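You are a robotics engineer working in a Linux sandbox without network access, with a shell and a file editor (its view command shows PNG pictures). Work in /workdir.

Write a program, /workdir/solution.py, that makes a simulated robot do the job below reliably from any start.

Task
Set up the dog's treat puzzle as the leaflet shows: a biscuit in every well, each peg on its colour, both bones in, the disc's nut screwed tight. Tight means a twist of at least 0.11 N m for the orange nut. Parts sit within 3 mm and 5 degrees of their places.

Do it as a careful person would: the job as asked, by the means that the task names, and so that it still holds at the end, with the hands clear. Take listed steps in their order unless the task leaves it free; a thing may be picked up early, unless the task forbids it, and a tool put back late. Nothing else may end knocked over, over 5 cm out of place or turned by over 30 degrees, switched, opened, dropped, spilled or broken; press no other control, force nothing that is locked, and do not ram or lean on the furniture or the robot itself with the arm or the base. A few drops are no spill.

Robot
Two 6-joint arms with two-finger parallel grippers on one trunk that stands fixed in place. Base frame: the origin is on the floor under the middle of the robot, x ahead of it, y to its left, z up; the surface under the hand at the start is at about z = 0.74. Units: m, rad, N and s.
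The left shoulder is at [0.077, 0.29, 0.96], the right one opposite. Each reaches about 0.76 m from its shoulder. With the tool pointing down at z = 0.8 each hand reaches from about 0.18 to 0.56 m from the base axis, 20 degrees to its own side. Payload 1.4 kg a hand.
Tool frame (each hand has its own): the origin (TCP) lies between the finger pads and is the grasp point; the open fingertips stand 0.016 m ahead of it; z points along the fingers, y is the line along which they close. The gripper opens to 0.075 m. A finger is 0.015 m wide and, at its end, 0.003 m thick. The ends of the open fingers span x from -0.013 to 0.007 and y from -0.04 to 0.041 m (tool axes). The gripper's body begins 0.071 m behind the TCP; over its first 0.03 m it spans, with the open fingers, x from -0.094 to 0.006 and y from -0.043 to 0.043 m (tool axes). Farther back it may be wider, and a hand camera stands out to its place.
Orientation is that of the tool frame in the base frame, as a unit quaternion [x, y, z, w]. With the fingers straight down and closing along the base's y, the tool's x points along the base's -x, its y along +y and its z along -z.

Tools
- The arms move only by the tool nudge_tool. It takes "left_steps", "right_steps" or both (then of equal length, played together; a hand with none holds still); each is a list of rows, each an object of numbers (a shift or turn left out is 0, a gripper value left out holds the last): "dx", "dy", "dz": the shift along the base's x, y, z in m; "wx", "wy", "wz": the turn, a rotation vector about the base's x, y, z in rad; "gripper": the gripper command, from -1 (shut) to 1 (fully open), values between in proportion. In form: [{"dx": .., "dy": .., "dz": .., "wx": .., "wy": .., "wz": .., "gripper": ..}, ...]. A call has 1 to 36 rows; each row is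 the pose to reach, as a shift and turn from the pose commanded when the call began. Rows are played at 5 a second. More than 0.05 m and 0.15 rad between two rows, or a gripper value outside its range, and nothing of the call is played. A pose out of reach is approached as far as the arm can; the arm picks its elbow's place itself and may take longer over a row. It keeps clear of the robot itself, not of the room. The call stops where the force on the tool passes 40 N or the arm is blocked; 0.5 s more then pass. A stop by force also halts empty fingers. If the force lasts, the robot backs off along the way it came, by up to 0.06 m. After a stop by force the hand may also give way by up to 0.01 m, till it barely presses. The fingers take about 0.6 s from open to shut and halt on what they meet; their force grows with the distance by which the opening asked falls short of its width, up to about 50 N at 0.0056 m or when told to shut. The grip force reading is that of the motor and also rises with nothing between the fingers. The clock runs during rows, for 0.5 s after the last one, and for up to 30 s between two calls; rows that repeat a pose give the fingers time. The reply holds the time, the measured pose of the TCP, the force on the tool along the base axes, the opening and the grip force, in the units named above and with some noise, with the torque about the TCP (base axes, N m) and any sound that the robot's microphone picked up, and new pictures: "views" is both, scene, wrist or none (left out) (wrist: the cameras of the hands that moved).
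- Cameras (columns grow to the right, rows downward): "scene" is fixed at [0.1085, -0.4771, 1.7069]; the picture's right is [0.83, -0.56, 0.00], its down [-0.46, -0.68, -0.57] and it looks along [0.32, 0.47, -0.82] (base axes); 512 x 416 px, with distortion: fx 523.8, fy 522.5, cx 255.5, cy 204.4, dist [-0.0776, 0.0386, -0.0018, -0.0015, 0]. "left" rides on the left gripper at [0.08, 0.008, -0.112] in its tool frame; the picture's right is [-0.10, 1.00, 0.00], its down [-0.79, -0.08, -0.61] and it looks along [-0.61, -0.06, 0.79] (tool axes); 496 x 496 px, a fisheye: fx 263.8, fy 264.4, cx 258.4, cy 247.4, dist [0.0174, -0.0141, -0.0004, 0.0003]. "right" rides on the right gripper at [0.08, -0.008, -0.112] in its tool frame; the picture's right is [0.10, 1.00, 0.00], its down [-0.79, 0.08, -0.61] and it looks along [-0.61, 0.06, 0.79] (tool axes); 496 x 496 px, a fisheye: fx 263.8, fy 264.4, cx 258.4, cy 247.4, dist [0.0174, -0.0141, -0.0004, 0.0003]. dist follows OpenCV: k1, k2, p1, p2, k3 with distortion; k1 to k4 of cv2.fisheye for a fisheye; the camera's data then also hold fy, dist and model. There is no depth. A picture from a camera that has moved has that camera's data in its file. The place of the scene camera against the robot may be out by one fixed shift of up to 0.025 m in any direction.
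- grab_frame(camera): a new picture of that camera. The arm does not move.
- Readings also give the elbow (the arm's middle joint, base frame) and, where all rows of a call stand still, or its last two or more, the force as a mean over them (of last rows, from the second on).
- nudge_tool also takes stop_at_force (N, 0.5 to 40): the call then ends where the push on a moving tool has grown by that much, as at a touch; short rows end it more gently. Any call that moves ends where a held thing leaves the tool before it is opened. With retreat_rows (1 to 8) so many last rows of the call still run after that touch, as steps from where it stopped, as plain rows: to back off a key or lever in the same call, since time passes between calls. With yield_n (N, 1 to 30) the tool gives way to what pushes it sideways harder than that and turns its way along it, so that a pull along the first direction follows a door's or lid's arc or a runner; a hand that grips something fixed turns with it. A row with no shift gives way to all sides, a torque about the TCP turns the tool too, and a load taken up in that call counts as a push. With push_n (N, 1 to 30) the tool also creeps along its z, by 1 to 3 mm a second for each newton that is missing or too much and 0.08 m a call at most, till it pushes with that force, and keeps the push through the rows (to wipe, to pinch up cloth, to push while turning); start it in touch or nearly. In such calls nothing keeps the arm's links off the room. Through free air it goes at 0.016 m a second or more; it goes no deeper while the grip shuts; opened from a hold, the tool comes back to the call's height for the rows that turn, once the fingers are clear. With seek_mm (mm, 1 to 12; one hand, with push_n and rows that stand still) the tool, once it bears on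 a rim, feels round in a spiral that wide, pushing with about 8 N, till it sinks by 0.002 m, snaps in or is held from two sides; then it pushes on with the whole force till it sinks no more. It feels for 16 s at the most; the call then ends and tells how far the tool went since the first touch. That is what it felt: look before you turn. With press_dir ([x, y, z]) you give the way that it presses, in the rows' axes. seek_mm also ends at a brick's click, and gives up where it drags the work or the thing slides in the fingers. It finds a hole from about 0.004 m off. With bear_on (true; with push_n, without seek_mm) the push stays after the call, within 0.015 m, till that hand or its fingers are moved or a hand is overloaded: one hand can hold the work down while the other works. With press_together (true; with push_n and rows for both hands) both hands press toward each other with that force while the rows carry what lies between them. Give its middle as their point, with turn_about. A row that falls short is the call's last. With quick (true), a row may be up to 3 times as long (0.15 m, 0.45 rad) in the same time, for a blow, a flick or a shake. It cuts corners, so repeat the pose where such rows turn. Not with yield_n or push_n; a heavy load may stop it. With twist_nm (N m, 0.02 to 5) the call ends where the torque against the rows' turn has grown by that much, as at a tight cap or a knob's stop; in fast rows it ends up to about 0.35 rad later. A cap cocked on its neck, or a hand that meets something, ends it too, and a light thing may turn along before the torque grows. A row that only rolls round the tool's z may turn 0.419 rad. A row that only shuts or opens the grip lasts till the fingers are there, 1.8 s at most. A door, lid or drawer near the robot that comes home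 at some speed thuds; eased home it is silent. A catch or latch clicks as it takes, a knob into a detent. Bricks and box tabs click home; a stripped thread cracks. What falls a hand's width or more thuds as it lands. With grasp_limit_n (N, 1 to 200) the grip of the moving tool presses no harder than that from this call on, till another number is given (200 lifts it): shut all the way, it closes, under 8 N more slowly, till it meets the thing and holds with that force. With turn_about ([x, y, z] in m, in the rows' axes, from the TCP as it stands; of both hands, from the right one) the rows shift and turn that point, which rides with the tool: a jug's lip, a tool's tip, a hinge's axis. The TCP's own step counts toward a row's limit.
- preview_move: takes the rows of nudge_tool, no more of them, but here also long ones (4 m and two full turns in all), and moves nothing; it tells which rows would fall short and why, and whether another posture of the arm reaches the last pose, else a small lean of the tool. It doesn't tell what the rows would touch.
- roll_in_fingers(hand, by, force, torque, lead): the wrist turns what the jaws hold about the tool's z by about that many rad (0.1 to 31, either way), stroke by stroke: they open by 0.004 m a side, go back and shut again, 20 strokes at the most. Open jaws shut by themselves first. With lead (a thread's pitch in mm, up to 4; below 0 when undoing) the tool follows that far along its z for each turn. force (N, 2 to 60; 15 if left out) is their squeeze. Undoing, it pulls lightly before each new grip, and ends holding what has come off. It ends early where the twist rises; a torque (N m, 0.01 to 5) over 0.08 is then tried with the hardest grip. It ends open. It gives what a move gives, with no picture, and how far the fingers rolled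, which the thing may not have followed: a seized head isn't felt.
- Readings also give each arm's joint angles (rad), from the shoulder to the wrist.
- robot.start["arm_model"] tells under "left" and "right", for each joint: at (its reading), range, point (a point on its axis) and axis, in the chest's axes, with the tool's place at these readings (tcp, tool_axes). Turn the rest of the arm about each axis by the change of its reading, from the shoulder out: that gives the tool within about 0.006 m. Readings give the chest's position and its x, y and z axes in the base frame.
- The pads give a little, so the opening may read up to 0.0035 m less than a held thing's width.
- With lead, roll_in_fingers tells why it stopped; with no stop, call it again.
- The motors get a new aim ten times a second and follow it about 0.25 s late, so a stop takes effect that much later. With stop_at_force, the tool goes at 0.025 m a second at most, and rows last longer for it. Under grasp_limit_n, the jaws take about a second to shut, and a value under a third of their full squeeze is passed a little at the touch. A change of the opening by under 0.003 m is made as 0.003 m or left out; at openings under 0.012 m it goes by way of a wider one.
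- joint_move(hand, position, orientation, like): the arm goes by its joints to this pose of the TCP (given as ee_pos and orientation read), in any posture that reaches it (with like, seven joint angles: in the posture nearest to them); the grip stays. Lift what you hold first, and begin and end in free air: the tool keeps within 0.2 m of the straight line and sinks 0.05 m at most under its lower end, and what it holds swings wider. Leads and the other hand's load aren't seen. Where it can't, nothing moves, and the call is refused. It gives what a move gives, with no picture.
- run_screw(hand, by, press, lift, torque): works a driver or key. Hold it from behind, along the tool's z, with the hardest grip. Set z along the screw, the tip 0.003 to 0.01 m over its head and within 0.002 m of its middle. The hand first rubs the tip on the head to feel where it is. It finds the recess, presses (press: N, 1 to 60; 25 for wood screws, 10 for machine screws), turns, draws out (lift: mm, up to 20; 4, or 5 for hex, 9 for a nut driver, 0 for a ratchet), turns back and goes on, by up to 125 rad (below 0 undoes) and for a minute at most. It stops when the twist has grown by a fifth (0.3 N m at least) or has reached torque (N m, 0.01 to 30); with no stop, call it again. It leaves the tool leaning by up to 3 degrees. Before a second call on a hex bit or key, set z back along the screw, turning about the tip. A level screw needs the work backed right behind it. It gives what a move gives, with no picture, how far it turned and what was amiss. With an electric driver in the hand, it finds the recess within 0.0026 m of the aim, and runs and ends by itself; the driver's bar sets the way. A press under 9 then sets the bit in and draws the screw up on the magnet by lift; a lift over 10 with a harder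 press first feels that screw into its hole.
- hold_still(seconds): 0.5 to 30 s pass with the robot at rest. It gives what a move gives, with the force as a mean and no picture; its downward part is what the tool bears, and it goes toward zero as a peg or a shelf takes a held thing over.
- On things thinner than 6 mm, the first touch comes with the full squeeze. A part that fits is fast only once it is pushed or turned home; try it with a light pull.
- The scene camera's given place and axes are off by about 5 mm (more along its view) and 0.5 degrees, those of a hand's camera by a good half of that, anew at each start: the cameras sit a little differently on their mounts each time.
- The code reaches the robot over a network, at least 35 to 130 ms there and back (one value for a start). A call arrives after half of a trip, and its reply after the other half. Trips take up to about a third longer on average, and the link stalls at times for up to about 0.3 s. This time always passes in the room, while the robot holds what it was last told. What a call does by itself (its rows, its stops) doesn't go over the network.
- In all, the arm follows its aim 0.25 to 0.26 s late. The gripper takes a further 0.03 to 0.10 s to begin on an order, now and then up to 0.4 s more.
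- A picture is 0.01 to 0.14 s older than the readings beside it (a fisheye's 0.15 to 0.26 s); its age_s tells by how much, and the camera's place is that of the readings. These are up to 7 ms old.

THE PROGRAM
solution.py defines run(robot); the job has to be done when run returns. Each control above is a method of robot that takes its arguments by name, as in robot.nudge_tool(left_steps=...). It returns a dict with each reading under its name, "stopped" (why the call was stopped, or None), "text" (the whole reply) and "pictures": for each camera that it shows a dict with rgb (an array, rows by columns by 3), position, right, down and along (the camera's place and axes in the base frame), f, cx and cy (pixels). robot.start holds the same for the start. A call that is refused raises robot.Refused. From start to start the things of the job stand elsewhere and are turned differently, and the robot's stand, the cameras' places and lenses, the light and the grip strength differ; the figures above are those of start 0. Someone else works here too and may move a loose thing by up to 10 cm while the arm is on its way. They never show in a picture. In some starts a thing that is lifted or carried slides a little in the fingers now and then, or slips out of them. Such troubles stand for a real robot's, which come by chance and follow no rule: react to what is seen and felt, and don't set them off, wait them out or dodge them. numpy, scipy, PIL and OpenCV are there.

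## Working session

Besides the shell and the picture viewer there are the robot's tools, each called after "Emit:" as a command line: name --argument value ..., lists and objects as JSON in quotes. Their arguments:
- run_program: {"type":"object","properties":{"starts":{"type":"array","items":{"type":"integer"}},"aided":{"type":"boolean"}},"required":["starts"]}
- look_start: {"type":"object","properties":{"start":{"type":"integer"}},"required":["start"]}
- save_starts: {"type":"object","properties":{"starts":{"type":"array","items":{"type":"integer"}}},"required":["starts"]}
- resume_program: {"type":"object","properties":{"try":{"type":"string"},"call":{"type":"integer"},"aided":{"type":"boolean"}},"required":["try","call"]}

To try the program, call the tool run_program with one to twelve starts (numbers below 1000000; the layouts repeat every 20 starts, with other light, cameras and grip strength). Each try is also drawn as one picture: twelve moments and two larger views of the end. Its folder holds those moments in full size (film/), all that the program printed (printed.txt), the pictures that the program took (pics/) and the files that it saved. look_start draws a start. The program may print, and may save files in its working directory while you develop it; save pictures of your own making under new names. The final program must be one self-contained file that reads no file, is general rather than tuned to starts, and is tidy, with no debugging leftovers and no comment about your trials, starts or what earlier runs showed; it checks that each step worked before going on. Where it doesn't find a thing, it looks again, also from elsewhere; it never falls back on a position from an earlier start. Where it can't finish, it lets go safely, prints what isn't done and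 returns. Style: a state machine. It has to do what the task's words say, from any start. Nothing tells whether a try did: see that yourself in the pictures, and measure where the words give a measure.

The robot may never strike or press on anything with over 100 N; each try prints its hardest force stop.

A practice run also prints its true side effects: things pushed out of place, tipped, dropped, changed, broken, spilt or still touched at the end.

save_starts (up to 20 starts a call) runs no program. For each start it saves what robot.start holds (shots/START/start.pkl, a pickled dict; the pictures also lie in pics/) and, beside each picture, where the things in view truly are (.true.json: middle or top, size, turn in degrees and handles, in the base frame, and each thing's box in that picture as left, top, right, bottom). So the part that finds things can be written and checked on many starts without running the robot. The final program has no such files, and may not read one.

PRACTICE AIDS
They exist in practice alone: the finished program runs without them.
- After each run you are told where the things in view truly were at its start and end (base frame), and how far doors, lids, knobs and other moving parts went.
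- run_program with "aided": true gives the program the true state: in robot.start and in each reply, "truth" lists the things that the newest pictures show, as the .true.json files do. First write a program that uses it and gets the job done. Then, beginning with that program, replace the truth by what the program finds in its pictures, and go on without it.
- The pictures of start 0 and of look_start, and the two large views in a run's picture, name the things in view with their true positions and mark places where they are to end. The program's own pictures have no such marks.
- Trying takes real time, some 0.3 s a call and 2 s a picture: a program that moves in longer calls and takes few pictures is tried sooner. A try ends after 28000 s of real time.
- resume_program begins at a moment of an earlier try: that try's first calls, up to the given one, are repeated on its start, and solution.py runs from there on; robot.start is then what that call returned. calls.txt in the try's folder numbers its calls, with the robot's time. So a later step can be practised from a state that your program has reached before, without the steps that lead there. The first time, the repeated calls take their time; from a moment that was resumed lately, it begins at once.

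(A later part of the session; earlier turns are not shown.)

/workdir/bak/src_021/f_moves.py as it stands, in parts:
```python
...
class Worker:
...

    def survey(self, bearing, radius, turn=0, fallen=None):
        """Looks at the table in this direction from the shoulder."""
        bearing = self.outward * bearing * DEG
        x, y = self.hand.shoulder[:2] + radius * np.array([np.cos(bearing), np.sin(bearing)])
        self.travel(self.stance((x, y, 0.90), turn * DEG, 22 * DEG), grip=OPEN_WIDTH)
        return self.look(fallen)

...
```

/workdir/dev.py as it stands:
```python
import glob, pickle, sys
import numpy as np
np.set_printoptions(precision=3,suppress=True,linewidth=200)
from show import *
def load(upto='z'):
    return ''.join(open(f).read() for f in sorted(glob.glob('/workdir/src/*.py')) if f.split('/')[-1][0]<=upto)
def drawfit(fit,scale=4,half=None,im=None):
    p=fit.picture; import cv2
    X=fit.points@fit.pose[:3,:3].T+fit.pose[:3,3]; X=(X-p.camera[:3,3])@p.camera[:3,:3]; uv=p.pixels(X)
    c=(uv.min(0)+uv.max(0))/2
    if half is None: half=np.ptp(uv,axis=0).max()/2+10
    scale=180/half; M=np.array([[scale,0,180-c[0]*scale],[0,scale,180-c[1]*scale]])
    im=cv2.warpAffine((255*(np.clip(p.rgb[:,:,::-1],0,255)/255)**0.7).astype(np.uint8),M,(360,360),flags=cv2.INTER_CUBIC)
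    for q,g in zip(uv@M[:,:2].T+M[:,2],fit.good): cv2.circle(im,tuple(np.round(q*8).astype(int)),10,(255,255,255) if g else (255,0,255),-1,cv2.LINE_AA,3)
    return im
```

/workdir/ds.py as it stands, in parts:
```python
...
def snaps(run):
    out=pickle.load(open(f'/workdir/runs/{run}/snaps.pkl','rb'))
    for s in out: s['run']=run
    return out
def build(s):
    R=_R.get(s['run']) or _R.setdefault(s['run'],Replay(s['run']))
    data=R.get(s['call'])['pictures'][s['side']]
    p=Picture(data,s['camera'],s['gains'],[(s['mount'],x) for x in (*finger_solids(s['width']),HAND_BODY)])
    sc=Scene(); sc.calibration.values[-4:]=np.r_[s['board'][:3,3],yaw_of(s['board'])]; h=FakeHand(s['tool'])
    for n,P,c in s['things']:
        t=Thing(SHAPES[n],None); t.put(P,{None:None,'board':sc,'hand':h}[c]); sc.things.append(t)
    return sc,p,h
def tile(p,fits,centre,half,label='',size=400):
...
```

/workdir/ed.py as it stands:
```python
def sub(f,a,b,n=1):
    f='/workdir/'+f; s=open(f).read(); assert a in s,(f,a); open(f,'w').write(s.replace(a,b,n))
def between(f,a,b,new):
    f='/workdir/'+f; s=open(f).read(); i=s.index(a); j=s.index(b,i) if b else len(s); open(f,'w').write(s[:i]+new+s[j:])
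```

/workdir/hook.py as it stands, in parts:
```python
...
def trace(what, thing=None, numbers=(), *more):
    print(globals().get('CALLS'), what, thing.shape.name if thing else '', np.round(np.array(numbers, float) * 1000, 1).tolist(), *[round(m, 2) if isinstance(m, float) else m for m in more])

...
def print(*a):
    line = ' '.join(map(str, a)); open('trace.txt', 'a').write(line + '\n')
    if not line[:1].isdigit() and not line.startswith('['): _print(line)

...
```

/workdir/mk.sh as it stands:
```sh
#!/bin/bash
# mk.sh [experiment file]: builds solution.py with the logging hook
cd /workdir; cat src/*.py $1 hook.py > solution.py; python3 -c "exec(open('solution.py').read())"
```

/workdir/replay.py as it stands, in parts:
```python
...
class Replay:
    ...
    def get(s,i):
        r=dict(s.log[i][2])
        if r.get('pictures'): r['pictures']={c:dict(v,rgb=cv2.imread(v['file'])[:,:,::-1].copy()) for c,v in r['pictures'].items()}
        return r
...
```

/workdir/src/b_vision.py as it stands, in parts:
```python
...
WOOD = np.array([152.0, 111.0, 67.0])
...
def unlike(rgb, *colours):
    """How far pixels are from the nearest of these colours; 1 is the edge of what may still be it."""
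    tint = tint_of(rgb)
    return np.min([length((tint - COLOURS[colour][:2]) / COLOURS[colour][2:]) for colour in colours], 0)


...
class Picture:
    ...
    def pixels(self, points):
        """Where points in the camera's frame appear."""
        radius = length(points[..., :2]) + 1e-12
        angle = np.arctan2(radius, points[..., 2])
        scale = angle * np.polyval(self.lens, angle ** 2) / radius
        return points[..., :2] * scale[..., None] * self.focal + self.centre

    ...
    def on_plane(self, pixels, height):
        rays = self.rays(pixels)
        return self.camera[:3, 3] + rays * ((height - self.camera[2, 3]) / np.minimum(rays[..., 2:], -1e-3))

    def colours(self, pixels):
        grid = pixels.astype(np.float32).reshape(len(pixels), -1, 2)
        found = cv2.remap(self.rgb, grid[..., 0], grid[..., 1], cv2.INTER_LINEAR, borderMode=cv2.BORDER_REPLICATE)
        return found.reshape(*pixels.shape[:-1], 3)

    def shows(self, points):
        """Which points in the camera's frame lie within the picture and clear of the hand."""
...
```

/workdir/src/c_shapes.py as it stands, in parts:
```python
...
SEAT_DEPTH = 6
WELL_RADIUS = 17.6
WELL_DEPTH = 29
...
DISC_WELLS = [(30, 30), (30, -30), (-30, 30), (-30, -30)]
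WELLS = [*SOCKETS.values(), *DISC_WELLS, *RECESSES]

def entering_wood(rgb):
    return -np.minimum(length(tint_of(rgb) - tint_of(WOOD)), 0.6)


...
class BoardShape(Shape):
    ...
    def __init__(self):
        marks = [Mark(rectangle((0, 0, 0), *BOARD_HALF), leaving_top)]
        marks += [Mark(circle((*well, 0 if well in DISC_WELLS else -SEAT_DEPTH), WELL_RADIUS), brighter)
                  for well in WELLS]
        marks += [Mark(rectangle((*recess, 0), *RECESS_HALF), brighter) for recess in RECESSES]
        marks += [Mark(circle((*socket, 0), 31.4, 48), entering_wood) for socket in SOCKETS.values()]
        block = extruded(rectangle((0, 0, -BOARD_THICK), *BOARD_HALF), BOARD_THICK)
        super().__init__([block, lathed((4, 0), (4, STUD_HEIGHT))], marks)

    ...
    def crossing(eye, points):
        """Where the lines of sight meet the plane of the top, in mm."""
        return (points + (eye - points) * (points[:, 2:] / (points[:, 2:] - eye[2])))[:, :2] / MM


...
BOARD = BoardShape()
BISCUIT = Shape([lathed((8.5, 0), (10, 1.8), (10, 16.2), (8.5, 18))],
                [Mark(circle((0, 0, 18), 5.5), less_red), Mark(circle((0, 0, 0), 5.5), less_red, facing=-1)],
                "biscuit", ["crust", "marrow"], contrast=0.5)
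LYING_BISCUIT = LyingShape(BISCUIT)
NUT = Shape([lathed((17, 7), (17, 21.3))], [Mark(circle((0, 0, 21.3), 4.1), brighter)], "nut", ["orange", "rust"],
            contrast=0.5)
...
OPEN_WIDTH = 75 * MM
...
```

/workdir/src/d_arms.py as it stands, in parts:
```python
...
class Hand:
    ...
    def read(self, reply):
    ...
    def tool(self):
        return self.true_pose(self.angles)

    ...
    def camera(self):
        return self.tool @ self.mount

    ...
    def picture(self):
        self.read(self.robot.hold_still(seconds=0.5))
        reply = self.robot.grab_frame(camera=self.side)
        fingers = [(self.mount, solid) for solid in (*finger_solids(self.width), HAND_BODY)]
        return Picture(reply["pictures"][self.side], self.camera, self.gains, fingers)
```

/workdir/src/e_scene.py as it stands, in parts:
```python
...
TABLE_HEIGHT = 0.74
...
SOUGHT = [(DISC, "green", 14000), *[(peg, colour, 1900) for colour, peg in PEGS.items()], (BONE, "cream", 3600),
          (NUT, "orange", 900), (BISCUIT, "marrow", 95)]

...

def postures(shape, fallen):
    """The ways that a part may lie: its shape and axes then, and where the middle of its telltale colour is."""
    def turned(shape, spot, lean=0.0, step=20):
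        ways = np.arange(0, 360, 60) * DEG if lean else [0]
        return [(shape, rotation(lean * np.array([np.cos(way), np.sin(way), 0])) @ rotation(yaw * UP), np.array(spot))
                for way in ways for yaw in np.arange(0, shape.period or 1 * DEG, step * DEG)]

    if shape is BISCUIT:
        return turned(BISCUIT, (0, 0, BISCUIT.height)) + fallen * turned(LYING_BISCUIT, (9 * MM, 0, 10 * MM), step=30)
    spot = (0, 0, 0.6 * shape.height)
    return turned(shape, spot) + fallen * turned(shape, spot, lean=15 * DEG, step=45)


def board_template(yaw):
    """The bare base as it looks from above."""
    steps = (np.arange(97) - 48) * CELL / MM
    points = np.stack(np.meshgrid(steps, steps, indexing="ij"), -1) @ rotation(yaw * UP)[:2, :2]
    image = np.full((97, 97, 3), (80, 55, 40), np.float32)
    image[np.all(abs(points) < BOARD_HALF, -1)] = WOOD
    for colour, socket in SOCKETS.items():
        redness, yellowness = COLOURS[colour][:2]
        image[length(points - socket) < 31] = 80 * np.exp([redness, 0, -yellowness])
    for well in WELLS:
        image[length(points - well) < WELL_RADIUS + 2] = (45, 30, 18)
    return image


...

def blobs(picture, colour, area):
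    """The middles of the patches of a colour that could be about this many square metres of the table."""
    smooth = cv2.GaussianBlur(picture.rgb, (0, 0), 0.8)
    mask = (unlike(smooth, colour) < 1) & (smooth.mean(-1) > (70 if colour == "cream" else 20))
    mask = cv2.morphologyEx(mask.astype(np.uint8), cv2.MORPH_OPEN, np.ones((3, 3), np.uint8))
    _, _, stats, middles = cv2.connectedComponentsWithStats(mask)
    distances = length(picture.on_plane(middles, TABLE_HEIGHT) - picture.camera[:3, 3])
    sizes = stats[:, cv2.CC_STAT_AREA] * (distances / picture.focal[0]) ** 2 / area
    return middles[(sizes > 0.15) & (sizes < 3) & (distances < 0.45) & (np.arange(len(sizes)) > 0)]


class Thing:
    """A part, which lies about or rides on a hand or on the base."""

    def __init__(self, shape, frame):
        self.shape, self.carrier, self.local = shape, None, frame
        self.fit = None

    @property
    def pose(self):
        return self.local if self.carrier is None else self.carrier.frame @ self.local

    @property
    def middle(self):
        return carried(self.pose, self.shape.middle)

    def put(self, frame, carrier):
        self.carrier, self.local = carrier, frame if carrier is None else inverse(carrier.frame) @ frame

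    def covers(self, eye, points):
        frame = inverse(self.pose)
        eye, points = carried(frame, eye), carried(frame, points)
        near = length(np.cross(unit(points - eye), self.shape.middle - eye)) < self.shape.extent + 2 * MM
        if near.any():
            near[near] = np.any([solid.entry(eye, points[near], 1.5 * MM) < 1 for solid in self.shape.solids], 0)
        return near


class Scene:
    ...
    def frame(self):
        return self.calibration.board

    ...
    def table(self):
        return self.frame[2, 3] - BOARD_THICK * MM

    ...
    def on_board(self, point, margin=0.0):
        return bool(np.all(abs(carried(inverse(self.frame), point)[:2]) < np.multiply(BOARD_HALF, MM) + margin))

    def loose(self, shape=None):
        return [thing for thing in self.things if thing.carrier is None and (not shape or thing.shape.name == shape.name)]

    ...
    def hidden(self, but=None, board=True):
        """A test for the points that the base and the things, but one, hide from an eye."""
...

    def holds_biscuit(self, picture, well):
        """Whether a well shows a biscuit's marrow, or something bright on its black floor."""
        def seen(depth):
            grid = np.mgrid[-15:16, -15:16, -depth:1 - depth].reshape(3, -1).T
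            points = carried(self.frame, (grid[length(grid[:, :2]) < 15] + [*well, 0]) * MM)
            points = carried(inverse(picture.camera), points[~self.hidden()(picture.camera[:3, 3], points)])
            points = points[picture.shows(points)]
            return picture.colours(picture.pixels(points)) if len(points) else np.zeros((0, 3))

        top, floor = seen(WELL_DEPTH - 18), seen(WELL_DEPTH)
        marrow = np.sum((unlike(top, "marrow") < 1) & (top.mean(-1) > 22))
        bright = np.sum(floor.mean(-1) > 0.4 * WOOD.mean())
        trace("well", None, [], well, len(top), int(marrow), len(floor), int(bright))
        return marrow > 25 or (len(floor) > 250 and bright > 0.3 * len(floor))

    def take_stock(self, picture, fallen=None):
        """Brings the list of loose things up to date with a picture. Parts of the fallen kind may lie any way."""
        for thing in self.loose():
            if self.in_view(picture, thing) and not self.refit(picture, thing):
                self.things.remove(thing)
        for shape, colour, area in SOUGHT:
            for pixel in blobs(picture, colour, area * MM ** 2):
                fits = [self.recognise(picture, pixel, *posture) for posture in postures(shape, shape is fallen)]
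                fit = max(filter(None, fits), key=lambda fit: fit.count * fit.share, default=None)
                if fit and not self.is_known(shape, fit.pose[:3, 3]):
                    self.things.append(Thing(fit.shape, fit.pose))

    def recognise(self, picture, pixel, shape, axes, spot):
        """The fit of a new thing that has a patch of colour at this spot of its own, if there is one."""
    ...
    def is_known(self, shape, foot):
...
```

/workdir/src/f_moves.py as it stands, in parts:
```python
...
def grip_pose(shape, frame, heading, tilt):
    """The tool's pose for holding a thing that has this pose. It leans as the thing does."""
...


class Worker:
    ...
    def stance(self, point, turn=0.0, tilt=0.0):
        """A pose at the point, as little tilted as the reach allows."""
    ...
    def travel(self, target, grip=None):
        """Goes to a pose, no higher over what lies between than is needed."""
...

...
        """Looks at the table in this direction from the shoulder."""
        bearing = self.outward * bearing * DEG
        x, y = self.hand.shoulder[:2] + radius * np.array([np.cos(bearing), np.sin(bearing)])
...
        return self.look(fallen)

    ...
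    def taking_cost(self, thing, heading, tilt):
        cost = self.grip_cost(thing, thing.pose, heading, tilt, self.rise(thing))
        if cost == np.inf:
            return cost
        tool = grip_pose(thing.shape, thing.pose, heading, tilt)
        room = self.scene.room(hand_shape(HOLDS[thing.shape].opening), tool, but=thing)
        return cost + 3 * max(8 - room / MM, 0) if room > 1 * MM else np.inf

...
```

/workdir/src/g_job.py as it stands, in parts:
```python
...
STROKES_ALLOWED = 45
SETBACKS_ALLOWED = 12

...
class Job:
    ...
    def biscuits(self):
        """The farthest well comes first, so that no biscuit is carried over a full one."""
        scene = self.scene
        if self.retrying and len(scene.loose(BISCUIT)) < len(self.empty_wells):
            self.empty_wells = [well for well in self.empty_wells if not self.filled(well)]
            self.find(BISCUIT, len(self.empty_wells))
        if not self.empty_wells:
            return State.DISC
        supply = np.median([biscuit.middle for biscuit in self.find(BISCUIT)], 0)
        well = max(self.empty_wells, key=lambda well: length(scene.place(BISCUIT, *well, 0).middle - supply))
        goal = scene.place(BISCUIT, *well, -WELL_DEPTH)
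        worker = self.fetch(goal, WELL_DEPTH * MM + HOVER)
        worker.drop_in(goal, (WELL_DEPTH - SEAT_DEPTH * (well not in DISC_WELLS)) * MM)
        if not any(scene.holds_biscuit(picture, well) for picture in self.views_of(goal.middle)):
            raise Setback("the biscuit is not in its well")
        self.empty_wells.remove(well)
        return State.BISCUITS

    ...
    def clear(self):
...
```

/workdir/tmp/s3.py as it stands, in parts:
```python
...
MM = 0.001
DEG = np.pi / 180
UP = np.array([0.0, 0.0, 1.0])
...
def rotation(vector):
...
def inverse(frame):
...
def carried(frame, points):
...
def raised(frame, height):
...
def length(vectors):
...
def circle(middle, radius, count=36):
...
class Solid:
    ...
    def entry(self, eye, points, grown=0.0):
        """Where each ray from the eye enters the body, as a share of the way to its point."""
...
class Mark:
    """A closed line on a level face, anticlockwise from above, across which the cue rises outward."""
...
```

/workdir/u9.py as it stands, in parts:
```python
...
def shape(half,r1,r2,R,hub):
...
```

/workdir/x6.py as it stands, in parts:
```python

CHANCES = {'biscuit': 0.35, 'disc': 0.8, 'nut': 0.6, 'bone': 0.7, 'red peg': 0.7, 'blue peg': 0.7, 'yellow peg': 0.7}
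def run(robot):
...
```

Emit:
run_program --starts '[17,18,19]' --aided true

```text
start 17: the program ran to its end; ended at 1705 s after 1013 calls; force stops 0; side effects: none; picture: runs/026_start17/film.png
truly, at the start (base frame, m): treat puzzle base middle [0.53, 0.085, 0.779], turned -90.0 degrees; dog biscuit middle [0.439, -0.181, 0.757], turned -173.0 degrees; dog biscuit middle [0.445, -0.237, 0.757], turned -133.0 degrees; dog biscuit middle [0.452, -0.292, 0.757], turned -93.0 degrees; dog biscuit middle [0.492, -0.178, 0.757], turned -53.0 degrees; dog biscuit middle [0.498, -0.233, 0.757], turned -13.0 degrees; dog biscuit middle [0.505, -0.289, 0.757], turned 27.0 degrees; dog biscuit middle [0.544, -0.174, 0.757], turned 67.0 degrees; dog biscuit middle [0.551, -0.229, 0.757], turned 107.0 degrees; dog biscuit middle [0.558, -0.285, 0.757], turned 147.0 degrees; red peg middle [0.462, 0.368, 0.769], turned -168.0 degrees; yellow peg middle [0.449, 0.433, 0.769], turned -168.0 degrees; blue peg middle [0.476, 0.303, 0.769], turned -168.0 degrees; bone lid middle [0.636, -0.152, 0.76], turned -83.0 degrees; bone lid middle [0.646, -0.227, 0.76], turned -83.0 degrees; green disc middle [0.609, 0.399, 0.761], turned -138.0 degrees
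truly, at the end (base frame, m): treat puzzle base middle [0.53, 0.085, 0.779], turned -90.0 degrees; red peg middle [0.463, 0.194, 0.792], turned 168.0 degrees; yellow peg middle [0.531, 0.194, 0.792], turned 160.0 degrees; blue peg middle [0.599, 0.194, 0.792], turned -88.0 degrees; bone lid middle [0.582, -0.025, 0.783], turned -90.0 degrees; bone lid middle [0.477, -0.025, 0.783], turned -90.0 degrees; green disc middle [0.531, 0.085, 0.79], turned -91.0 degrees; orange nut middle [0.53, 0.085, 0.814], turned -65.0 degrees; grey peg board middle [0.565, 0.39, 0.744], turned -78.0 degrees; grey biscuit board middle [0.56, -0.224, 0.744], turned -83.0 degrees
None state  [] CALIBRATE
Setback at a biscuit in every well: the held thing left the tool
Setback at the disc on its stud: the held thing left the tool
Setback at the nut on the stud: the held thing left the tool
Setback at each peg on its colour: the held thing left the tool
Setback at both bones in: the held thing left the tool

start 18: the program crashed; ended at 1825 s after 1083 calls; force stops 0; side effects: none; picture: runs/026_start18/film.png
truly, at the start (base frame, m): treat puzzle base middle [0.53, 0.085, 0.779], turned -90.0 degrees; dog biscuit middle [0.44, -0.187, 0.757], turned -168.0 degrees; dog biscuit middle [0.452, -0.242, 0.757], turned -128.0 degrees; dog biscuit middle [0.464, -0.297, 0.757], turned -88.0 degrees; dog biscuit middle [0.493, -0.179, 0.757], turned -48.0 degrees; dog biscuit middle [0.504, -0.234, 0.757], turned -8.0 degrees; dog biscuit middle [0.516, -0.289, 0.757], turned 32.0 degrees; dog biscuit middle [0.545, -0.171, 0.757], turned 72.0 degrees; dog biscuit middle [0.557, -0.226, 0.757], turned 112.0 degrees; dog biscuit middle [0.569, -0.281, 0.757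], turned 152.0 degrees; red peg middle [0.462, 0.368, 0.769], turned -168.0 degrees; yellow peg middle [0.449, 0.433, 0.769], turned -168.0 degrees; blue peg middle [0.476, 0.303, 0.769], turned -168.0 degrees; bone lid middle [0.635, -0.142, 0.76], turned -78.0 degrees; bone lid middle [0.651, -0.215, 0.76], turned -78.0 degrees; green disc middle [0.609, 0.399, 0.761], turned -138.0 degrees
truly, at the end (base frame, m): treat puzzle base middle [0.53, 0.085, 0.779], turned -90.0 degrees; dog biscuit middle [0.464, -0.297, 0.757], turned -88.0 degrees; dog biscuit middle [0.403, -0.055, 0.75], turned 86.0 degrees; red peg middle [0.461, 0.194, 0.792], turned 160.0 degrees; yellow peg middle [0.531, 0.194, 0.792], turned 160.0 degrees; blue peg middle [0.597, 0.195, 0.792], turned -180.0 degrees; bone lid middle [0.603, -0.091, 0.757], turned 91.0 degrees; bone lid middle [0.582, -0.025, 0.783], turned -90.0 degrees; green disc middle [0.529, 0.084, 0.79], turned -91.0 degrees; orange nut middle [0.53, 0.085, 0.814], turned -81.0 degrees; grey biscuit board middle [0.565, -0.22, 0.744], turned -78.0 degrees; treat puzzle leaflet middle [0.795, 0.085, 0.873], turned -90.0 degrees; grey peg board middle [0.565, 0.39, 0.744], turned -78.0 degrees
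None state  [] CALIBRATE
Setback at a biscuit in every well: the held thing left the tool
Setback at a biscuit in every well: the held thing left the tool
Setback at a biscuit in every well: the held thing left the tool
Setback at a biscuit in every well: the held thing left the tool
Setback at the disc on its stud: the held thing left the tool
Setback at the nut on the stud: the held thing left the tool
Setback at each peg on its colour: the held thing left the tool
Setback at each peg on its colour: the held thing left the tool
Setback at both bones in: the held thing left the tool
Traceback (most recent call last):
  File "solution.py", line 1975, in run
    try: _run(Tap())
         ~~~~^^^^^^^
  File "solution.py", line 1950, in run
    job.run()
    ~~~~~~~^^
  File "solution.py", line 1652, in run
    state = getattr(self, state.name.lower())()
  File "solution.py", line 1891, in bones
    self.insert(goal, SEAT_DEPTH * MM)
    ~~~~~~~~~~~^^^^^^^^^^^^^^^^^^^^^^^
  File "solution.py", line 1772, in insert
    worker = self.fetch(goal, rim + HOVER)
  File "solution.py", line 1726, in fetch
    option = self.easiest(goal, rise, swing)
  File "solution.py", line 1716, in easiest
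    for thing in sorted(self.find(goal.shape), key=remoteness):
                        ~~~~~~~~~^^^^^^^^^^^^
  File "solution.py", line 1701, in find
    self.use(worker).survey(bearing, distance, shape)
    ~~~~~~~~~~~~~~~~~~~~~~~^^^^^^^^^^^^^^^^^^^^^^^^^^
  File "solution.py", line 1311, in survey
    self.travel(self.stance((x, y, 0.90), turn * DEG, 22 * DEG), grip=OPEN_WIDTH)
                                          ~~~~~^~~~~
TypeError: unsupported operand type(s) for *: 'Shape' and 'float'

start 19: the program crashed; ended at 672 s after 406 calls; force stops 0; side effects: none; picture: runs/026_start19/film.png
truly, at the start (base frame, m): treat puzzle base middle [0.53, 0.085, 0.779], turned -90.0 degrees; dog biscuit middle [0.44, -0.187, 0.757], turned -168.0 degrees; dog biscuit middle [0.452, -0.242, 0.757], turned -128.0 degrees; dog biscuit middle [0.464, -0.297, 0.757], turned -88.0 degrees; dog biscuit middle [0.493, -0.179, 0.757], turned -48.0 degrees; dog biscuit middle [0.504, -0.234, 0.757], turned -8.0 degrees; dog biscuit middle [0.516, -0.289, 0.757], turned 32.0 degrees; dog biscuit middle [0.545, -0.171, 0.757], turned 72.0 degrees; dog biscuit middle [0.557, -0.226, 0.757], turned 112.0 degrees; dog biscuit middle [0.569, -0.281, 0.757], turned 152.0 degrees; red peg middle [0.462, 0.368, 0.769], turned -168.0 degrees; yellow peg middle [0.449, 0.433, 0.769], turned -168.0 degrees; blue peg middle [0.476, 0.303, 0.769], turned -168.0 degrees; bone lid middle [0.635, -0.142, 0.76], turned -78.0 degrees; bone lid middle [0.651, -0.215, 0.76], turned -78.0 degrees; green disc middle [0.609, 0.399, 0.761], turned -138.0 degrees
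truly, at the end (base frame, m): treat puzzle base middle [0.53, 0.085, 0.779], turned -90.0 degrees; dog biscuit middle [0.596, 0.194, 0.758], turned -128.0 degrees; dog biscuit middle [0.559, 0.114, 0.758], turned -81.0 degrees; dog biscuit middle [0.582, -0.023, 0.758], turned -61.0 degrees; dog biscuit middle [0.461, 0.193, 0.758], turned -13.0 degrees; dog biscuit middle [0.559, 0.055, 0.758], turned 19.0 degrees; dog biscuit middle [0.502, 0.056, 0.758], turned 69.0 degrees; dog biscuit middle [0.53, 0.194, 0.758], turned 133.0 degrees; dog biscuit middle [0.5, 0.114, 0.758], turned 146.0 degrees; dog biscuit middle [0.5, -0.028, 0.781], turned -85.0 degrees; red peg middle [0.462, 0.368, 0.769], turned -168.0 degrees; yellow peg middle [0.449, 0.433, 0.769], turned -168.0 degrees; blue peg middle [0.476, 0.303, 0.769], turned -168.0 degrees; bone lid middle [0.635, -0.142, 0.76], turned -78.0 degrees; bone lid middle [0.651, -0.215, 0.76], turned -78.0 degrees; green disc middle [0.609, 0.399, 0.761], turned -138.0 degrees
None state  [] CALIBRATE
Setback at a biscuit in every well: the held thing left the tool
Setback at a biscuit in every well: the held thing left the tool
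Setback at a biscuit in every well: no hand can take the biscuit
Traceback (most recent call last):
  File "solution.py", line 1975, in run
    try: _run(Tap())
         ~~~~^^^^^^^
  File "solution.py", line 1950, in run
    job.run()
    ~~~~~~~^^
  File "solution.py", line 1652, in run
    state = getattr(self, state.name.lower())()
  File "solution.py", line 1806, in biscuits
    self.find(BISCUIT, len(self.empty_wells))
    ~~~~~~~~~^^^^^^^^^^^^^^^^^^^^^^^^^^^^^^^^
  File "solution.py", line 1701, in find
    self.use(worker).survey(bearing, distance, shape)
    ~~~~~~~~~~~~~~~~~~~~~~~^^^^^^^^^^^^^^^^^^^^^^^^^^
  File "solution.py", line 1311, in survey
    self.travel(self.stance((x, y, 0.90), turn * DEG, 22 * DEG), grip=OPEN_WIDTH)
                                          ~~~~~^~~~~
TypeError: unsupported operand type(s) for *: 'Shape' and 'float'
```

```bash
cd /workdir && python3 - <<'EOF'
from ed import *
sub('src/f_moves.py','def survey(self, bearing, radius, turn=0, fallen=None):','def survey(self, bearing, radius, fallen=None):')
sub('src/f_moves.py','self.travel(self.stance((x, y, 0.90), turn * DEG, 22 * DEG), grip=OPEN_WIDTH)','self.travel(self.stance((x, y, 0.90), tilt=22 * DEG), grip=OPEN_WIDTH)')
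EOF
for s in 17 18 19; do echo == $s; grep -e DROP -e truth -e known -e Setback runs/026_start$s/trace.txt | grep -v "left the tool" | cut -c1-260; done; echo; grep -e DROP -e known -e Setback -e well -e plan runs/026_start18/trace.txt | head -70 | cut -c1-120
```

```text
== 17
219 DROP biscuit [509.5, 81.6, 834.9] 9 18
231 truth  [] [([595, 195, 758], 0), ([531, 194, 758], 0), ([461, 194, 758], 0), ([442, 49, 786], 0)]
231 known  [] [([446, 45, 784], 0), ([533, 193, 766], 0)] 7 6
400 DROP disc [541.3, 115.6, 835.7] 14 19
412 truth  [] [([549, 178, 790], 0)]
412 known  [] [([552, 178, 795], 0)] 1 0
509 DROP nut [472.3, -110.5, 788.4] 12 24
521 truth  [] []
521 known  [] [([523, -160, 762], 0)] 1 0
745 DROP blue peg [535.6, 252.2, 797.5] 9 12
757 truth  [] [([495, 258, 766], 15)]
757 known  [] [([497, 259, 773], 14)] 1 0
939 DROP bone [505.2, -52.9, 810.6] 10 16
951 truth  [] [([582, -25, 783], 0), ([540, -103, 757], 8)]
951 known  [] [([545, -105, 761], 1)] 1 0
== 18
112 DROP biscuit [476.5, 107.2, 795.7] 12 22
124 truth  [] [([600, 195, 758], 0), ([477, 40, 786], 0)]
124 known  [] [([480, 40, 793], 0)] 8 8
179 DROP biscuit [377.0, -15.8, 792.6] 10 16
191 truth  [] [([600, 195, 758], 0), ([465, 195, 758], 0), ([403, -55, 750], 90)]
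191 known  [] [] 6 7
393 DROP biscuit [567.8, 45.1, 800.7] 14 18
405 truth  [] [([600, 195, 758], 0), ([531, 193, 758], 0), ([465, 195, 758], 0), ([561, 114, 758], 0), ([403, -55, 750], 90), ([500, 115, 758], 0), ([564, -17, 780], 0)]
405 known  [] [([569, -18, 787], 0)] 3 2
448 DROP biscuit [513.4, -232.1, 793.0] 2 19
460 truth  [] [([600, 195, 758], 0), ([531, 193, 758], 0), ([465, 195, 758], 0), ([561, 114, 758], 0), ([403, -55, 750], 90), ([500, 115, 758], 0), ([560, 55, 758], 0)]
460 known  [] [] 2 1
503 DROP disc [594.7, 338.2, 832.6] 4 19
515 truth  [] [([600, 397, 761], 0)]
515 known  [] [([606, 397, 767], 0)] 1 0
627 DROP nut [397.9, 17.5, 830.3] 4 19
639 truth  [] []
639 known  [] [([363, 8, 760], 0)] 1 0
874 DROP yellow peg [514.4, 263.1, 806.9] 8 15
886 truth  [] [([478, 313, 769], 0)]
886 known  [] [([485, 314, 773], 0)] 1 0
950 DROP red peg [465.5, 291.5, 792.4] 3 11
962 truth  [] [([436, 355, 769], 0)]
962 known  [] [([442, 355, 773], 0)] 1 0
1023 DROP bone [590.3, -28.8, 799.2] 6 9
1035 truth  [] [([603, -91, 757], 119), ([651, -215, 760], 0)]
1035 known  [] [([662, -221, 763], 0)] 1 0
== 19
190 DROP biscuit [391.8, -71.1, 762.0] 7 14
202 truth  [] [([596, 194, 758], 0), ([412, -133, 749], 0), ([461, 193, 758], 0), ([530, 194, 758], 0)]
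202 known  [] [([414, -132, 754], 0)] 6 6
303 DROP biscuit [507.7, 43.9, 797.6] 14 18
315 truth  [] [([596, 194, 758], 0), ([559, 114, 758], 0), ([461, 193, 758], 0), ([559, 55, 758], 0), ([530, 194, 758], 0), ([500, 114, 758], 0), ([500, -28, 781], 91)]
315 known  [] [([502, -28, 786], 96)] 3 3
Setback at a biscuit in every well: no hand can take the biscuit
398 truth  [] [([596, 194, 758], 0), ([559, 114, 758], 0), ([582, -23, 758], 0), ([461, 193, 758], 0), ([559, 55, 758], 0), ([502, 56, 758], 0), ([530, 194, 758], 0), ([500, 114, 758], 0), ([500, -28, 781], 91)]
398 known  [] [] 0 1

68 plan biscuit [447.6, -185.6, 747.0] left [-51.0, 34.0, 40.0]
96 well  [] (68, 110) 697 51 549 291
96 plan biscuit [496.0, -179.3, 753.6] right [15.0, 36.0, 35.0]
112 DROP biscuit [476.5, 107.2, 795.7] 12 22
Setback at a biscuit in every well: the held thing left the tool
124 known  [] [([480, 40, 793], 0)] 8 8
124 plan biscuit [479.6, 40.3, 784.0] left [-32.0, 10.0, 17.0]
160 well  [] (-68, 110) 697 52 697 340
160 plan biscuit [554.3, -177.9, 749.8] right [14.0, 10.0, 31.0]
179 DROP biscuit [377.0, -15.8, 792.6] 10 16
Setback at a biscuit in every well: the held thing left the tool
191 known  [] [] 6 7
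195 well  [] (0, 110) 697 0 697 101
198 well  [] (0, 110) 697 0 696 100
201 well  [] (0, 110) 697 0 695 117
204 well  [] (30, 30) 633 0 398 1
207 well  [] (30, 30) 625 0 371 0
210 well  [] (30, 30) 627 0 378 0
213 well  [] (30, -30) 619 0 349 0
216 well  [] (30, -30) 598 0 312 0
219 well  [] (30, -30) 596 0 302 0
222 well  [] (-30, 30) 670 0 507 0
225 well  [] (-30, 30) 675 0 519 4
228 well  [] (-30, 30) 676 0 509 0
231 well  [] (-30, -30) 658 0 459 10
234 well  [] (-30, -30) 651 0 443 2
237 well  [] (-30, -30) 647 0 434 4
240 well  [] (52, -110) 697 0 697 365
243 well  [] (52, -110) 697 0 697 441
246 well  [] (52, -110) 697 0 535 234
249 well  [] (-52, -110) 697 0 697 213
252 well  [] (-52, -110) 697 0 697 222
255 well  [] (-52, -110) 697 0 671 181
255 plan biscuit [461.4, -247.7, 748.6] right [7.0, 10.0, 37.0]
279 plan biscuit [365.2, 0.4, 747.2] left [-44.0, 10.0, 32.0]
305 well  [] (0, 110) 697 51 694 386
305 plan biscuit [510.8, -233.8, 753.5] right [8.0, 10.0, 36.0]
326 plan biscuit [366.9, 1.4, 747.0] left [-44.0, 16.0, 24.0]
354 well  [] (30, 30) 622 55 362 195
354 plan biscuit [563.7, -225.9, 752.9] right [8.0, 30.0, 35.0]
381 well  [] (-30, 30) 527 52 129 30
381 plan biscuit [574.1, -281.0, 754.1] right [2.0, 32.0, 33.0]
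393 DROP biscuit [567.8, 45.1, 800.7] 14 18
Setback at a biscuit in every well: the held thing left the tool
405 known  [] [([569, -18, 787], 0)] 3 2
405 plan biscuit [569.3, -18.1, 777.6] left [-32.0, 30.0, 6.0]
431 well  [] (30, -30) 597 54 296 194
431 plan biscuit [522.0, -301.9, 751.2] right [-0.0, 22.0, 39.0]
448 DROP biscuit [513.4, -232.1, 793.0] 2 19
Setback at a biscuit in every well: the held thing left the tool
460 known  [] [] 2 1
460 plan biscuit [518.8, -290.4, 750.2] right [1.0, 22.0, 37.0]
491 well  [] (-30, -30) 568 53 227 68
491 plan disc [614.4, 397.2, 749.0] left [10.0, 20.0, -34.0]
503 DROP disc [594.7, 338.2, 832.6] 4 19
Setback at the disc on its stud: the held thing left the tool
515 known  [] [([606, 397, 767], 0)] 1 0
527 plan disc [606.0, 396.8, 754.3] left [10.0, 18.0, -34.0]
594 plan nut [671.7, -274.4, 751.7] right [22.0, 32.0, 22.0]
615 plan nut [367.5, 5.3, 745.0] left [-44.0, 16.0, 69.0]
627 DROP nut [397.9, 17.5, 830.3] 4 19
Setback at the nut on the stud: the held thing left the tool
639 known  [] [([363, 8, 760], 0)] 1 0
651 plan nut [363.0, 7.5, 745.4] left [-44.0, 16.0, 70.0]
832 plan blue peg [484.7, 307.8, 750.4] left [1.0, 20.0, -12.0]
863 plan yellow peg [455.4, 433.5, 752.8] left [19.0, 10.0, -31.0]
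874 DROP yellow peg [514.4, 263.1, 806.9] 8 15
Setback at each peg on its colour: the held thing left the tool
886 known  [] [([485, 314, 773], 0)] 1 0
898 plan yellow peg [484.6, 313.6, 752.5] left [2.0, 10.0, -14.0]
```

```bash
cd /workdir && export OMP_NUM_THREADS=1 OPENBLAS_NUM_THREADS=1 && python3 - <<'EOF'
from ds import *
out=[]
for run,lo,hi,at in (('026_start18',180,191,[.403,-.055,.750]),('026_start18',1024,1035,[.603,-.091,.757]),('026_start19',304,315,[.5,-.028,.781])):
  for s in snaps(run):
    if lo<s['call']<hi:
        sc,p,h=build(s)
        out.append(tile(p,[],at,70,str(s['call']),330))
        bl=blobs(p,'marrow',95e-6); c=p.pixels(carried(inverse(p.camera),at))
        print(s['call'],c.round(),[b.round().tolist() for b in bl if length(b-c)<30])
cv2.imwrite('tmp/a.png',np.vstack([np.hstack(out[k:k+3]) for k in (0,3,6)]))
EOF
```

```text
184 [216. 119.] []
187 [235.  82.] []
190 [224. 145.] []
1028 [190.  80.] []
1031 [210.  25.] []
1034 [216. 121.] []
308 [189.  73.] [[192.0, 70.0]]
311 [260.  34.] []
314 [180. 126.] [[176.0, 124.0]]
```

View /workdir/tmp/a.png

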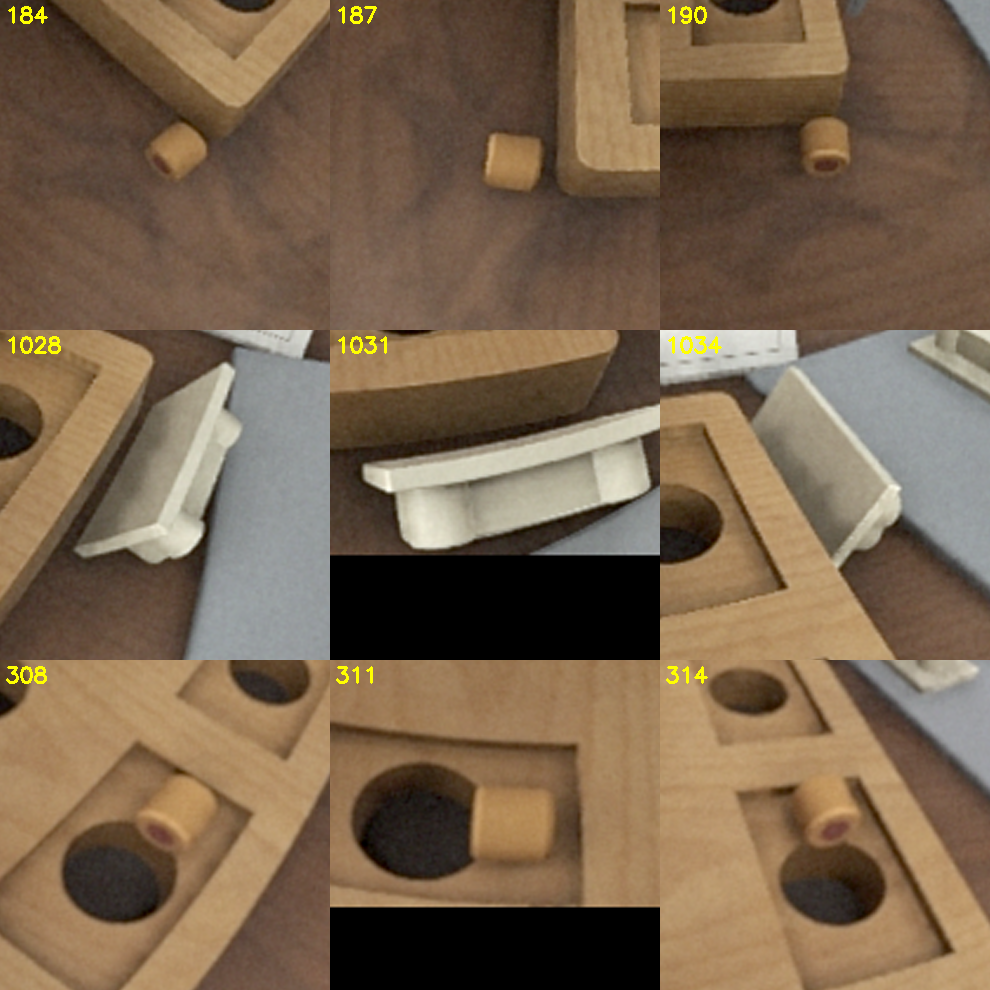

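```bash
cd /workdir && export OMP_NUM_THREADS=1 OPENBLAS_NUM_THREADS=1 && python3 - <<'EOF'
from ed import *
between('src/e_scene.py','    def holds_biscuit(self','    def take_stock(','''    def holds_biscuit(self, picture, well):
        """Whether a well shows a biscuit's marrow, or something bright on its black floor."""
        eye = carried(inverse(self.frame), picture.camera[:3, 3])
        mouth = np.r_[well, -rim_depth(well)] * MM

        def seen(depth):
            grid = np.mgrid[-15:16, -15:16, -depth:1 - depth].reshape(3, -1).T
            points = (grid[length(grid[:, :2]) < 15] + [*well, 0]) * MM
            points = carried(self.frame, points[length(BOARD.crossing(eye - mouth, points - mouth)) < 16])
            points = carried(inverse(picture.camera), points[~self.hidden()(picture.camera[:3, 3], points)])
            points = points[picture.shows(points)]
            return picture.colours(picture.pixels(points)) if len(points) else np.zeros((0, 3))

        top, floor = seen(WELL_DEPTH - 18), seen(WELL_DEPTH)
        marrow = np.sum((unlike(top, "marrow") < 1) & (top.mean(-1) > 22))
        bright = np.sum(unlike(floor, "crust", "marrow") < 1.5)
        trace("well", None, [], well, len(top), int(marrow), len(floor), int(bright), int(np.sum(floor.mean(-1) > 0.4 * WOOD.mean())))
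        return marrow > 25 or (len(floor) > 200 and bright > 0.3 * len(floor))

''')
sub('src/c_shapes.py','''def entering_wood(rgb):''','''def rim_depth(well):
    """How far a well's rim lies under the base's top."""
    return 0 if well in DISC_WELLS else SEAT_DEPTH


def entering_wood(rgb):''')
sub('src/c_shapes.py','''        marks += [Mark(circle((*well, 0 if well in DISC_WELLS else -SEAT_DEPTH), WELL_RADIUS), brighter)
                  for well in WELLS]''','''        marks += [Mark(circle((*well, -rim_depth(well)), WELL_RADIUS), brighter) for well in WELLS]''')
sub('src/g_job.py','(WELL_DEPTH - SEAT_DEPTH * (well not in DISC_WELLS)) * MM','(WELL_DEPTH - rim_depth(well)) * MM')
EOF
cat > u19.py <<'EOF'
# well test on stored pictures: state known from the trace
import sys,re
from ds import *
rows=[]
for run in sys.argv[1:]:
    lines=open(f'runs/{run}/trace.txt').read().split('\n')
    full={}; low=None; end=10**9
    for l in lines:
        w=l.split()
        if len(w)>1 and w[1]=='lower': low=int(w[0])
        if len(w)>1 and w[1]=='well' and low is not None:
            full[eval(re.search(r'\(.*\)',l).group())]=low; low=None
        if len(w)>2 and w[1]=='plan' and w[2]=='disc': end=min(end,int(w[0]))
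    for s in snaps(run):
        if s['call']>end or s['call']<12 or not s['board_fit'] or s['board_fit'][0]<0.7 or any(c=='hand' for _,_,c in s['things']): continue
        sc,p,h=build(s)
        for well in WELLS:
            if length((carried(sc.frame,np.r_[well,0]*MM)-h.tool[:3,3])[:2])>0.09: continue
            T.clear(); sc.holds_biscuit(p,well); r=T[0][3:]
            rows.append((run,s['call'],well,s['call']>full.get(well,10**9),*r[1:]))
pickle.dump(rows,open('tmp/wells.pkl','wb'))
for state in (False,True):
    R=[r for r in rows if r[3]==state]; a=np.array([r[4:] for r in R],float); k=a[:,2]>200
    print(state,len(R),k.sum(),'marrow',np.percentile(a[a[:,0]>400,1],[0,1,5,50,95,99,100]),'\n  colour',np.percentile(a[k,3]/a[k,2],[0,1,5,50,95,99,100]).round(2),'\n  bright',np.percentile(a[k,4]/a[k,2],[0,1,5,50,95,99,100]).round(2))
EOF
python3 u19.py 023_start9 023_start10 023_start11 023_start12 024_start13 024_start14 024_start15 024_start16 021_start7 021_start8
```

```text
False 513 274 marrow [0. 0. 0. 0. 0. 0. 0.] 
  colour [0.   0.   0.   0.   0.12 0.17 0.2 ] 
  bright [0. 0. 0. 0. 0. 0. 0.]
True 228 89 marrow [18.   25.74 37.4  52.   62.   64.   65.  ] 
  colour [0.6  0.61 0.64 0.86 0.94 0.97 0.99] 
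  bright [0.3  0.3  0.37 0.53 0.77 0.82 0.94]
```

```bash
cd /workdir && export OMP_NUM_THREADS=1 OPENBLAS_NUM_THREADS=1 && python3 - <<'EOF'
from ed import *
sub('src/e_scene.py','''        bright = np.sum(unlike(floor, "crust", "marrow") < 1.5)
        trace("well", None, [], well, len(top), int(marrow), len(floor), int(bright), int(np.sum(floor.mean(-1) > 0.4 * WOOD.mean())))
        return marrow > 25 or (len(floor) > 200 and bright > 0.3 * len(floor))''','''        bright = np.sum(floor.mean(-1) > 0.4 * WOOD.mean())
        trace("well", None, [], well, len(top), int(marrow), len(floor), int(bright))
        return marrow > 25 or (len(floor) > 150 and bright > 0.2 * len(floor))''')
between('src/e_scene.py','def postures(','def board_template','''def postures(shape, colour, fallen):
    """The ways that a part may lie: its shape and axes then, and where the middle of this colour is."""
    def turned(shape, spot, lean=0.0, step=20):
        ways = np.arange(0, 360, 60) * DEG if lean else [0]
        return [(shape, rotation(lean * rotation(way * UP)[0]) @ rotation(yaw * UP), np.array(spot))
                for way in ways for yaw in np.arange(0, shape.period or 1 * DEG, step * DEG)]

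    if colour == "marrow":
        lying = turned(LYING_BISCUIT, (9 * MM, 0, 10 * MM), step=30)
        return turned(BISCUIT, (0, 0, BISCUIT.height)) + fallen * lying
    if colour == "crust":
        return fallen * turned(LYING_BISCUIT, (0, 0, 10 * MM), step=30)
    spot = (0, 0, 0.6 * shape.height)
    return turned(shape, spot) + fallen * turned(shape, spot, lean=15 * DEG, step=45)


''')
sub('src/e_scene.py','(NUT, "orange", 900), (BISCUIT, "marrow", 95)]','(NUT, "orange", 900), (BISCUIT, "marrow", 95), (BISCUIT, "crust", 400)]')
between('src/e_scene.py','def blobs(','class Thing','''def blobs(picture, colour, area, board):
    """The middles of the patches of a colour that could be about this many square metres of the table."""
    smooth = cv2.GaussianBlur(picture.rgb, (0, 0), 0.8)
    mask = (unlike(smooth, colour) < 1) & (smooth.mean(-1) > (70 if colour == "cream" else 20))
    if colour == "crust":
        # The base's wood has much the same colour.
        far = picture.on_plane(np.argwhere(mask)[:, ::-1], TABLE_HEIGHT - 0.1)
        eye, far = (carried(inverse(board), points) for points in (picture.camera[:3, 3], far))
        mask[mask] = np.isinf(BOARD.solids[0].entry(eye, far, 2 * MM))
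    mask = cv2.morphologyEx(mask.astype(np.uint8), cv2.MORPH_OPEN, np.ones((3, 3), np.uint8))
    _, _, stats, middles = cv2.connectedComponentsWithStats(mask)
    distances = length(picture.on_plane(middles, TABLE_HEIGHT) - picture.camera[:3, 3])
    sizes = stats[:, cv2.CC_STAT_AREA] * (distances / picture.focal[0]) ** 2 / area
    return middles[(sizes > 0.15) & (sizes < 3) & (distances < 0.45) & (np.arange(len(sizes)) > 0)]


''')
sub('src/e_scene.py','''            for pixel in blobs(picture, colour, area * MM ** 2):
                fits = [self.recognise(picture, pixel, *posture) for posture in postures(shape, shape is fallen)]
                fit = max(filter(None, fits), key=lambda fit: fit.count * fit.share, default=None)
                if fit and not self.is_known(shape, fit.pose[:3, 3]):
                    self.things.append(Thing(fit.shape, fit.pose))
''','''            ways = postures(shape, colour, shape is fallen)
            for pixel in blobs(picture, colour, area * MM ** 2, self.frame) if ways else []:
                fits = [self.recognise(picture, pixel, *way) for way in ways]
                fit = max(filter(None, fits), key=lambda fit: fit.count * fit.share, default=None)
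                if fit and not self.is_known(shape, fit.pose[:3, 3]):
                    self.things.append(Thing(fit.shape, fit.pose))
        self.things = [thing for thing in self.things if thing.carrier or self.sunk(thing) < 16 * MM]
''')
sub('src/e_scene.py','''    def loose(self, shape=None):''','''    def sunk(self, thing):
        """How deep a thing is in one of the base's hollows."""
        return max(self.frame[2, 3] - thing.pose[2, 3], 0) * self.on_board(thing.middle)

    def loose(self, shape=None):''')
sub('src/f_moves.py','''        tool = grip_pose(thing.shape, thing.pose, heading, tilt)
        room =''','''        tool = raised(grip_pose(thing.shape, thing.pose, heading, tilt), self.scene.sunk(thing))
        room =''')
EOF
cat > u20.py <<'EOF'
from ds import *
import time
for run,lo,hi in (('026_start18',180,191),('026_start19',304,315),('026_start17',220,231),('026_start18',113,124),('026_start18',394,405)):
  for s in snaps(run):
    if lo<s['call']<hi:
        sc,p,h=build(s); sc.things=[t for t in sc.things if t.shape is not BISCUIT]; t0=time.time()
        sc.take_stock(p,BISCUIT)
        print(run,s['call'],round(time.time()-t0,1),[((t.middle*1000).round().astype(int).tolist(),t.shape is LYING_BISCUIT) for t in sc.loose(BISCUIT) if t.middle[1]>-0.15 or t.shape is LYING_BISCUIT],len(sc.loose(BISCUIT)))
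EOF
python3 u20.py
```

```text
026_start18 184 0.7 [([411, -54, 751], True), ([566, -229, 758], True)] 3
026_start18 187 0.6 [([409, -53, 750], True)] 1
026_start18 190 1.3 [([407, -55, 759], True), ([461, -248, 757], True), ([470, -299, 761], True), ([513, -238, 759], True)] 4
026_start19 308 0.8 [] 0
026_start19 311 0.9 [] 0
026_start19 314 1.4 [([502, -28, 786], True)] 1
026_start17 224 0.7 [([446, 45, 784], False)] 1
026_start17 227 0.6 [([447, 48, 783], False)] 1
026_start17 230 1.2 [([445, 49, 792], False)] 1
026_start18 117 0.5 [] 0
026_start18 120 0.5 [([481, 40, 789], False)] 1
026_start18 123 0.5 [([552, -175, 761], True)] 1
026_start18 398 0.8 [([571, -18, 785], False)] 1
026_start18 401 0.9 [([569, -18, 787], False)] 1
026_start18 404 1.2 [([572, -19, 785], False), ([523, -295, 761], True)] 2
```

```bash
cd /workdir && export OMP_NUM_THREADS=1 OPENBLAS_NUM_THREADS=1 && python3 - <<'EOF'
from ed import *
between('src/e_scene.py','    if colour == "marrow":','    spot = (0, 0, 0.6','''    if colour == "marrow":
        lying = turned(LYING_BISCUIT, (9 * MM, 0, 10 * MM), step=30)
        return turned(BISCUIT, (0, 0, BISCUIT.height)) + fallen * lying
    if colour == "crust":
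        return fallen * (turned(BISCUIT, BISCUIT.middle) + turned(LYING_BISCUIT, (0, 0, 10 * MM), step=30))
''')
sub('src/g_job.py','SETBACKS_ALLOWED = 12','SETBACKS_ALLOWED = 10')
sub('x6.py',"'biscuit': 0.35","'biscuit': 0.6")
EOF
python3 u20.py; ./mk.sh x6.py
```

```text
026_start18 184 0.7 [([411, -54, 751], True)] 3
026_start18 187 0.5 [([409, -53, 750], True)] 1
026_start18 190 1.2 [([407, -55, 759], True)] 4
026_start19 308 0.7 [] 0
026_start19 311 0.8 [] 0
026_start19 314 1.3 [([502, -28, 786], True)] 1
026_start17 224 0.6 [([446, 45, 784], False)] 1
026_start17 227 0.6 [([447, 48, 783], False)] 1
026_start17 230 1.1 [([445, 49, 792], False)] 1
026_start18 117 0.4 [] 0
026_start18 120 0.5 [([481, 40, 789], False)] 1
026_start18 123 0.5 [] 1
026_start18 398 0.8 [([571, -18, 785], False)] 1
026_start18 401 0.9 [([569, -18, 787], False)] 1
026_start18 404 1.2 [([572, -19, 785], False)] 2
```

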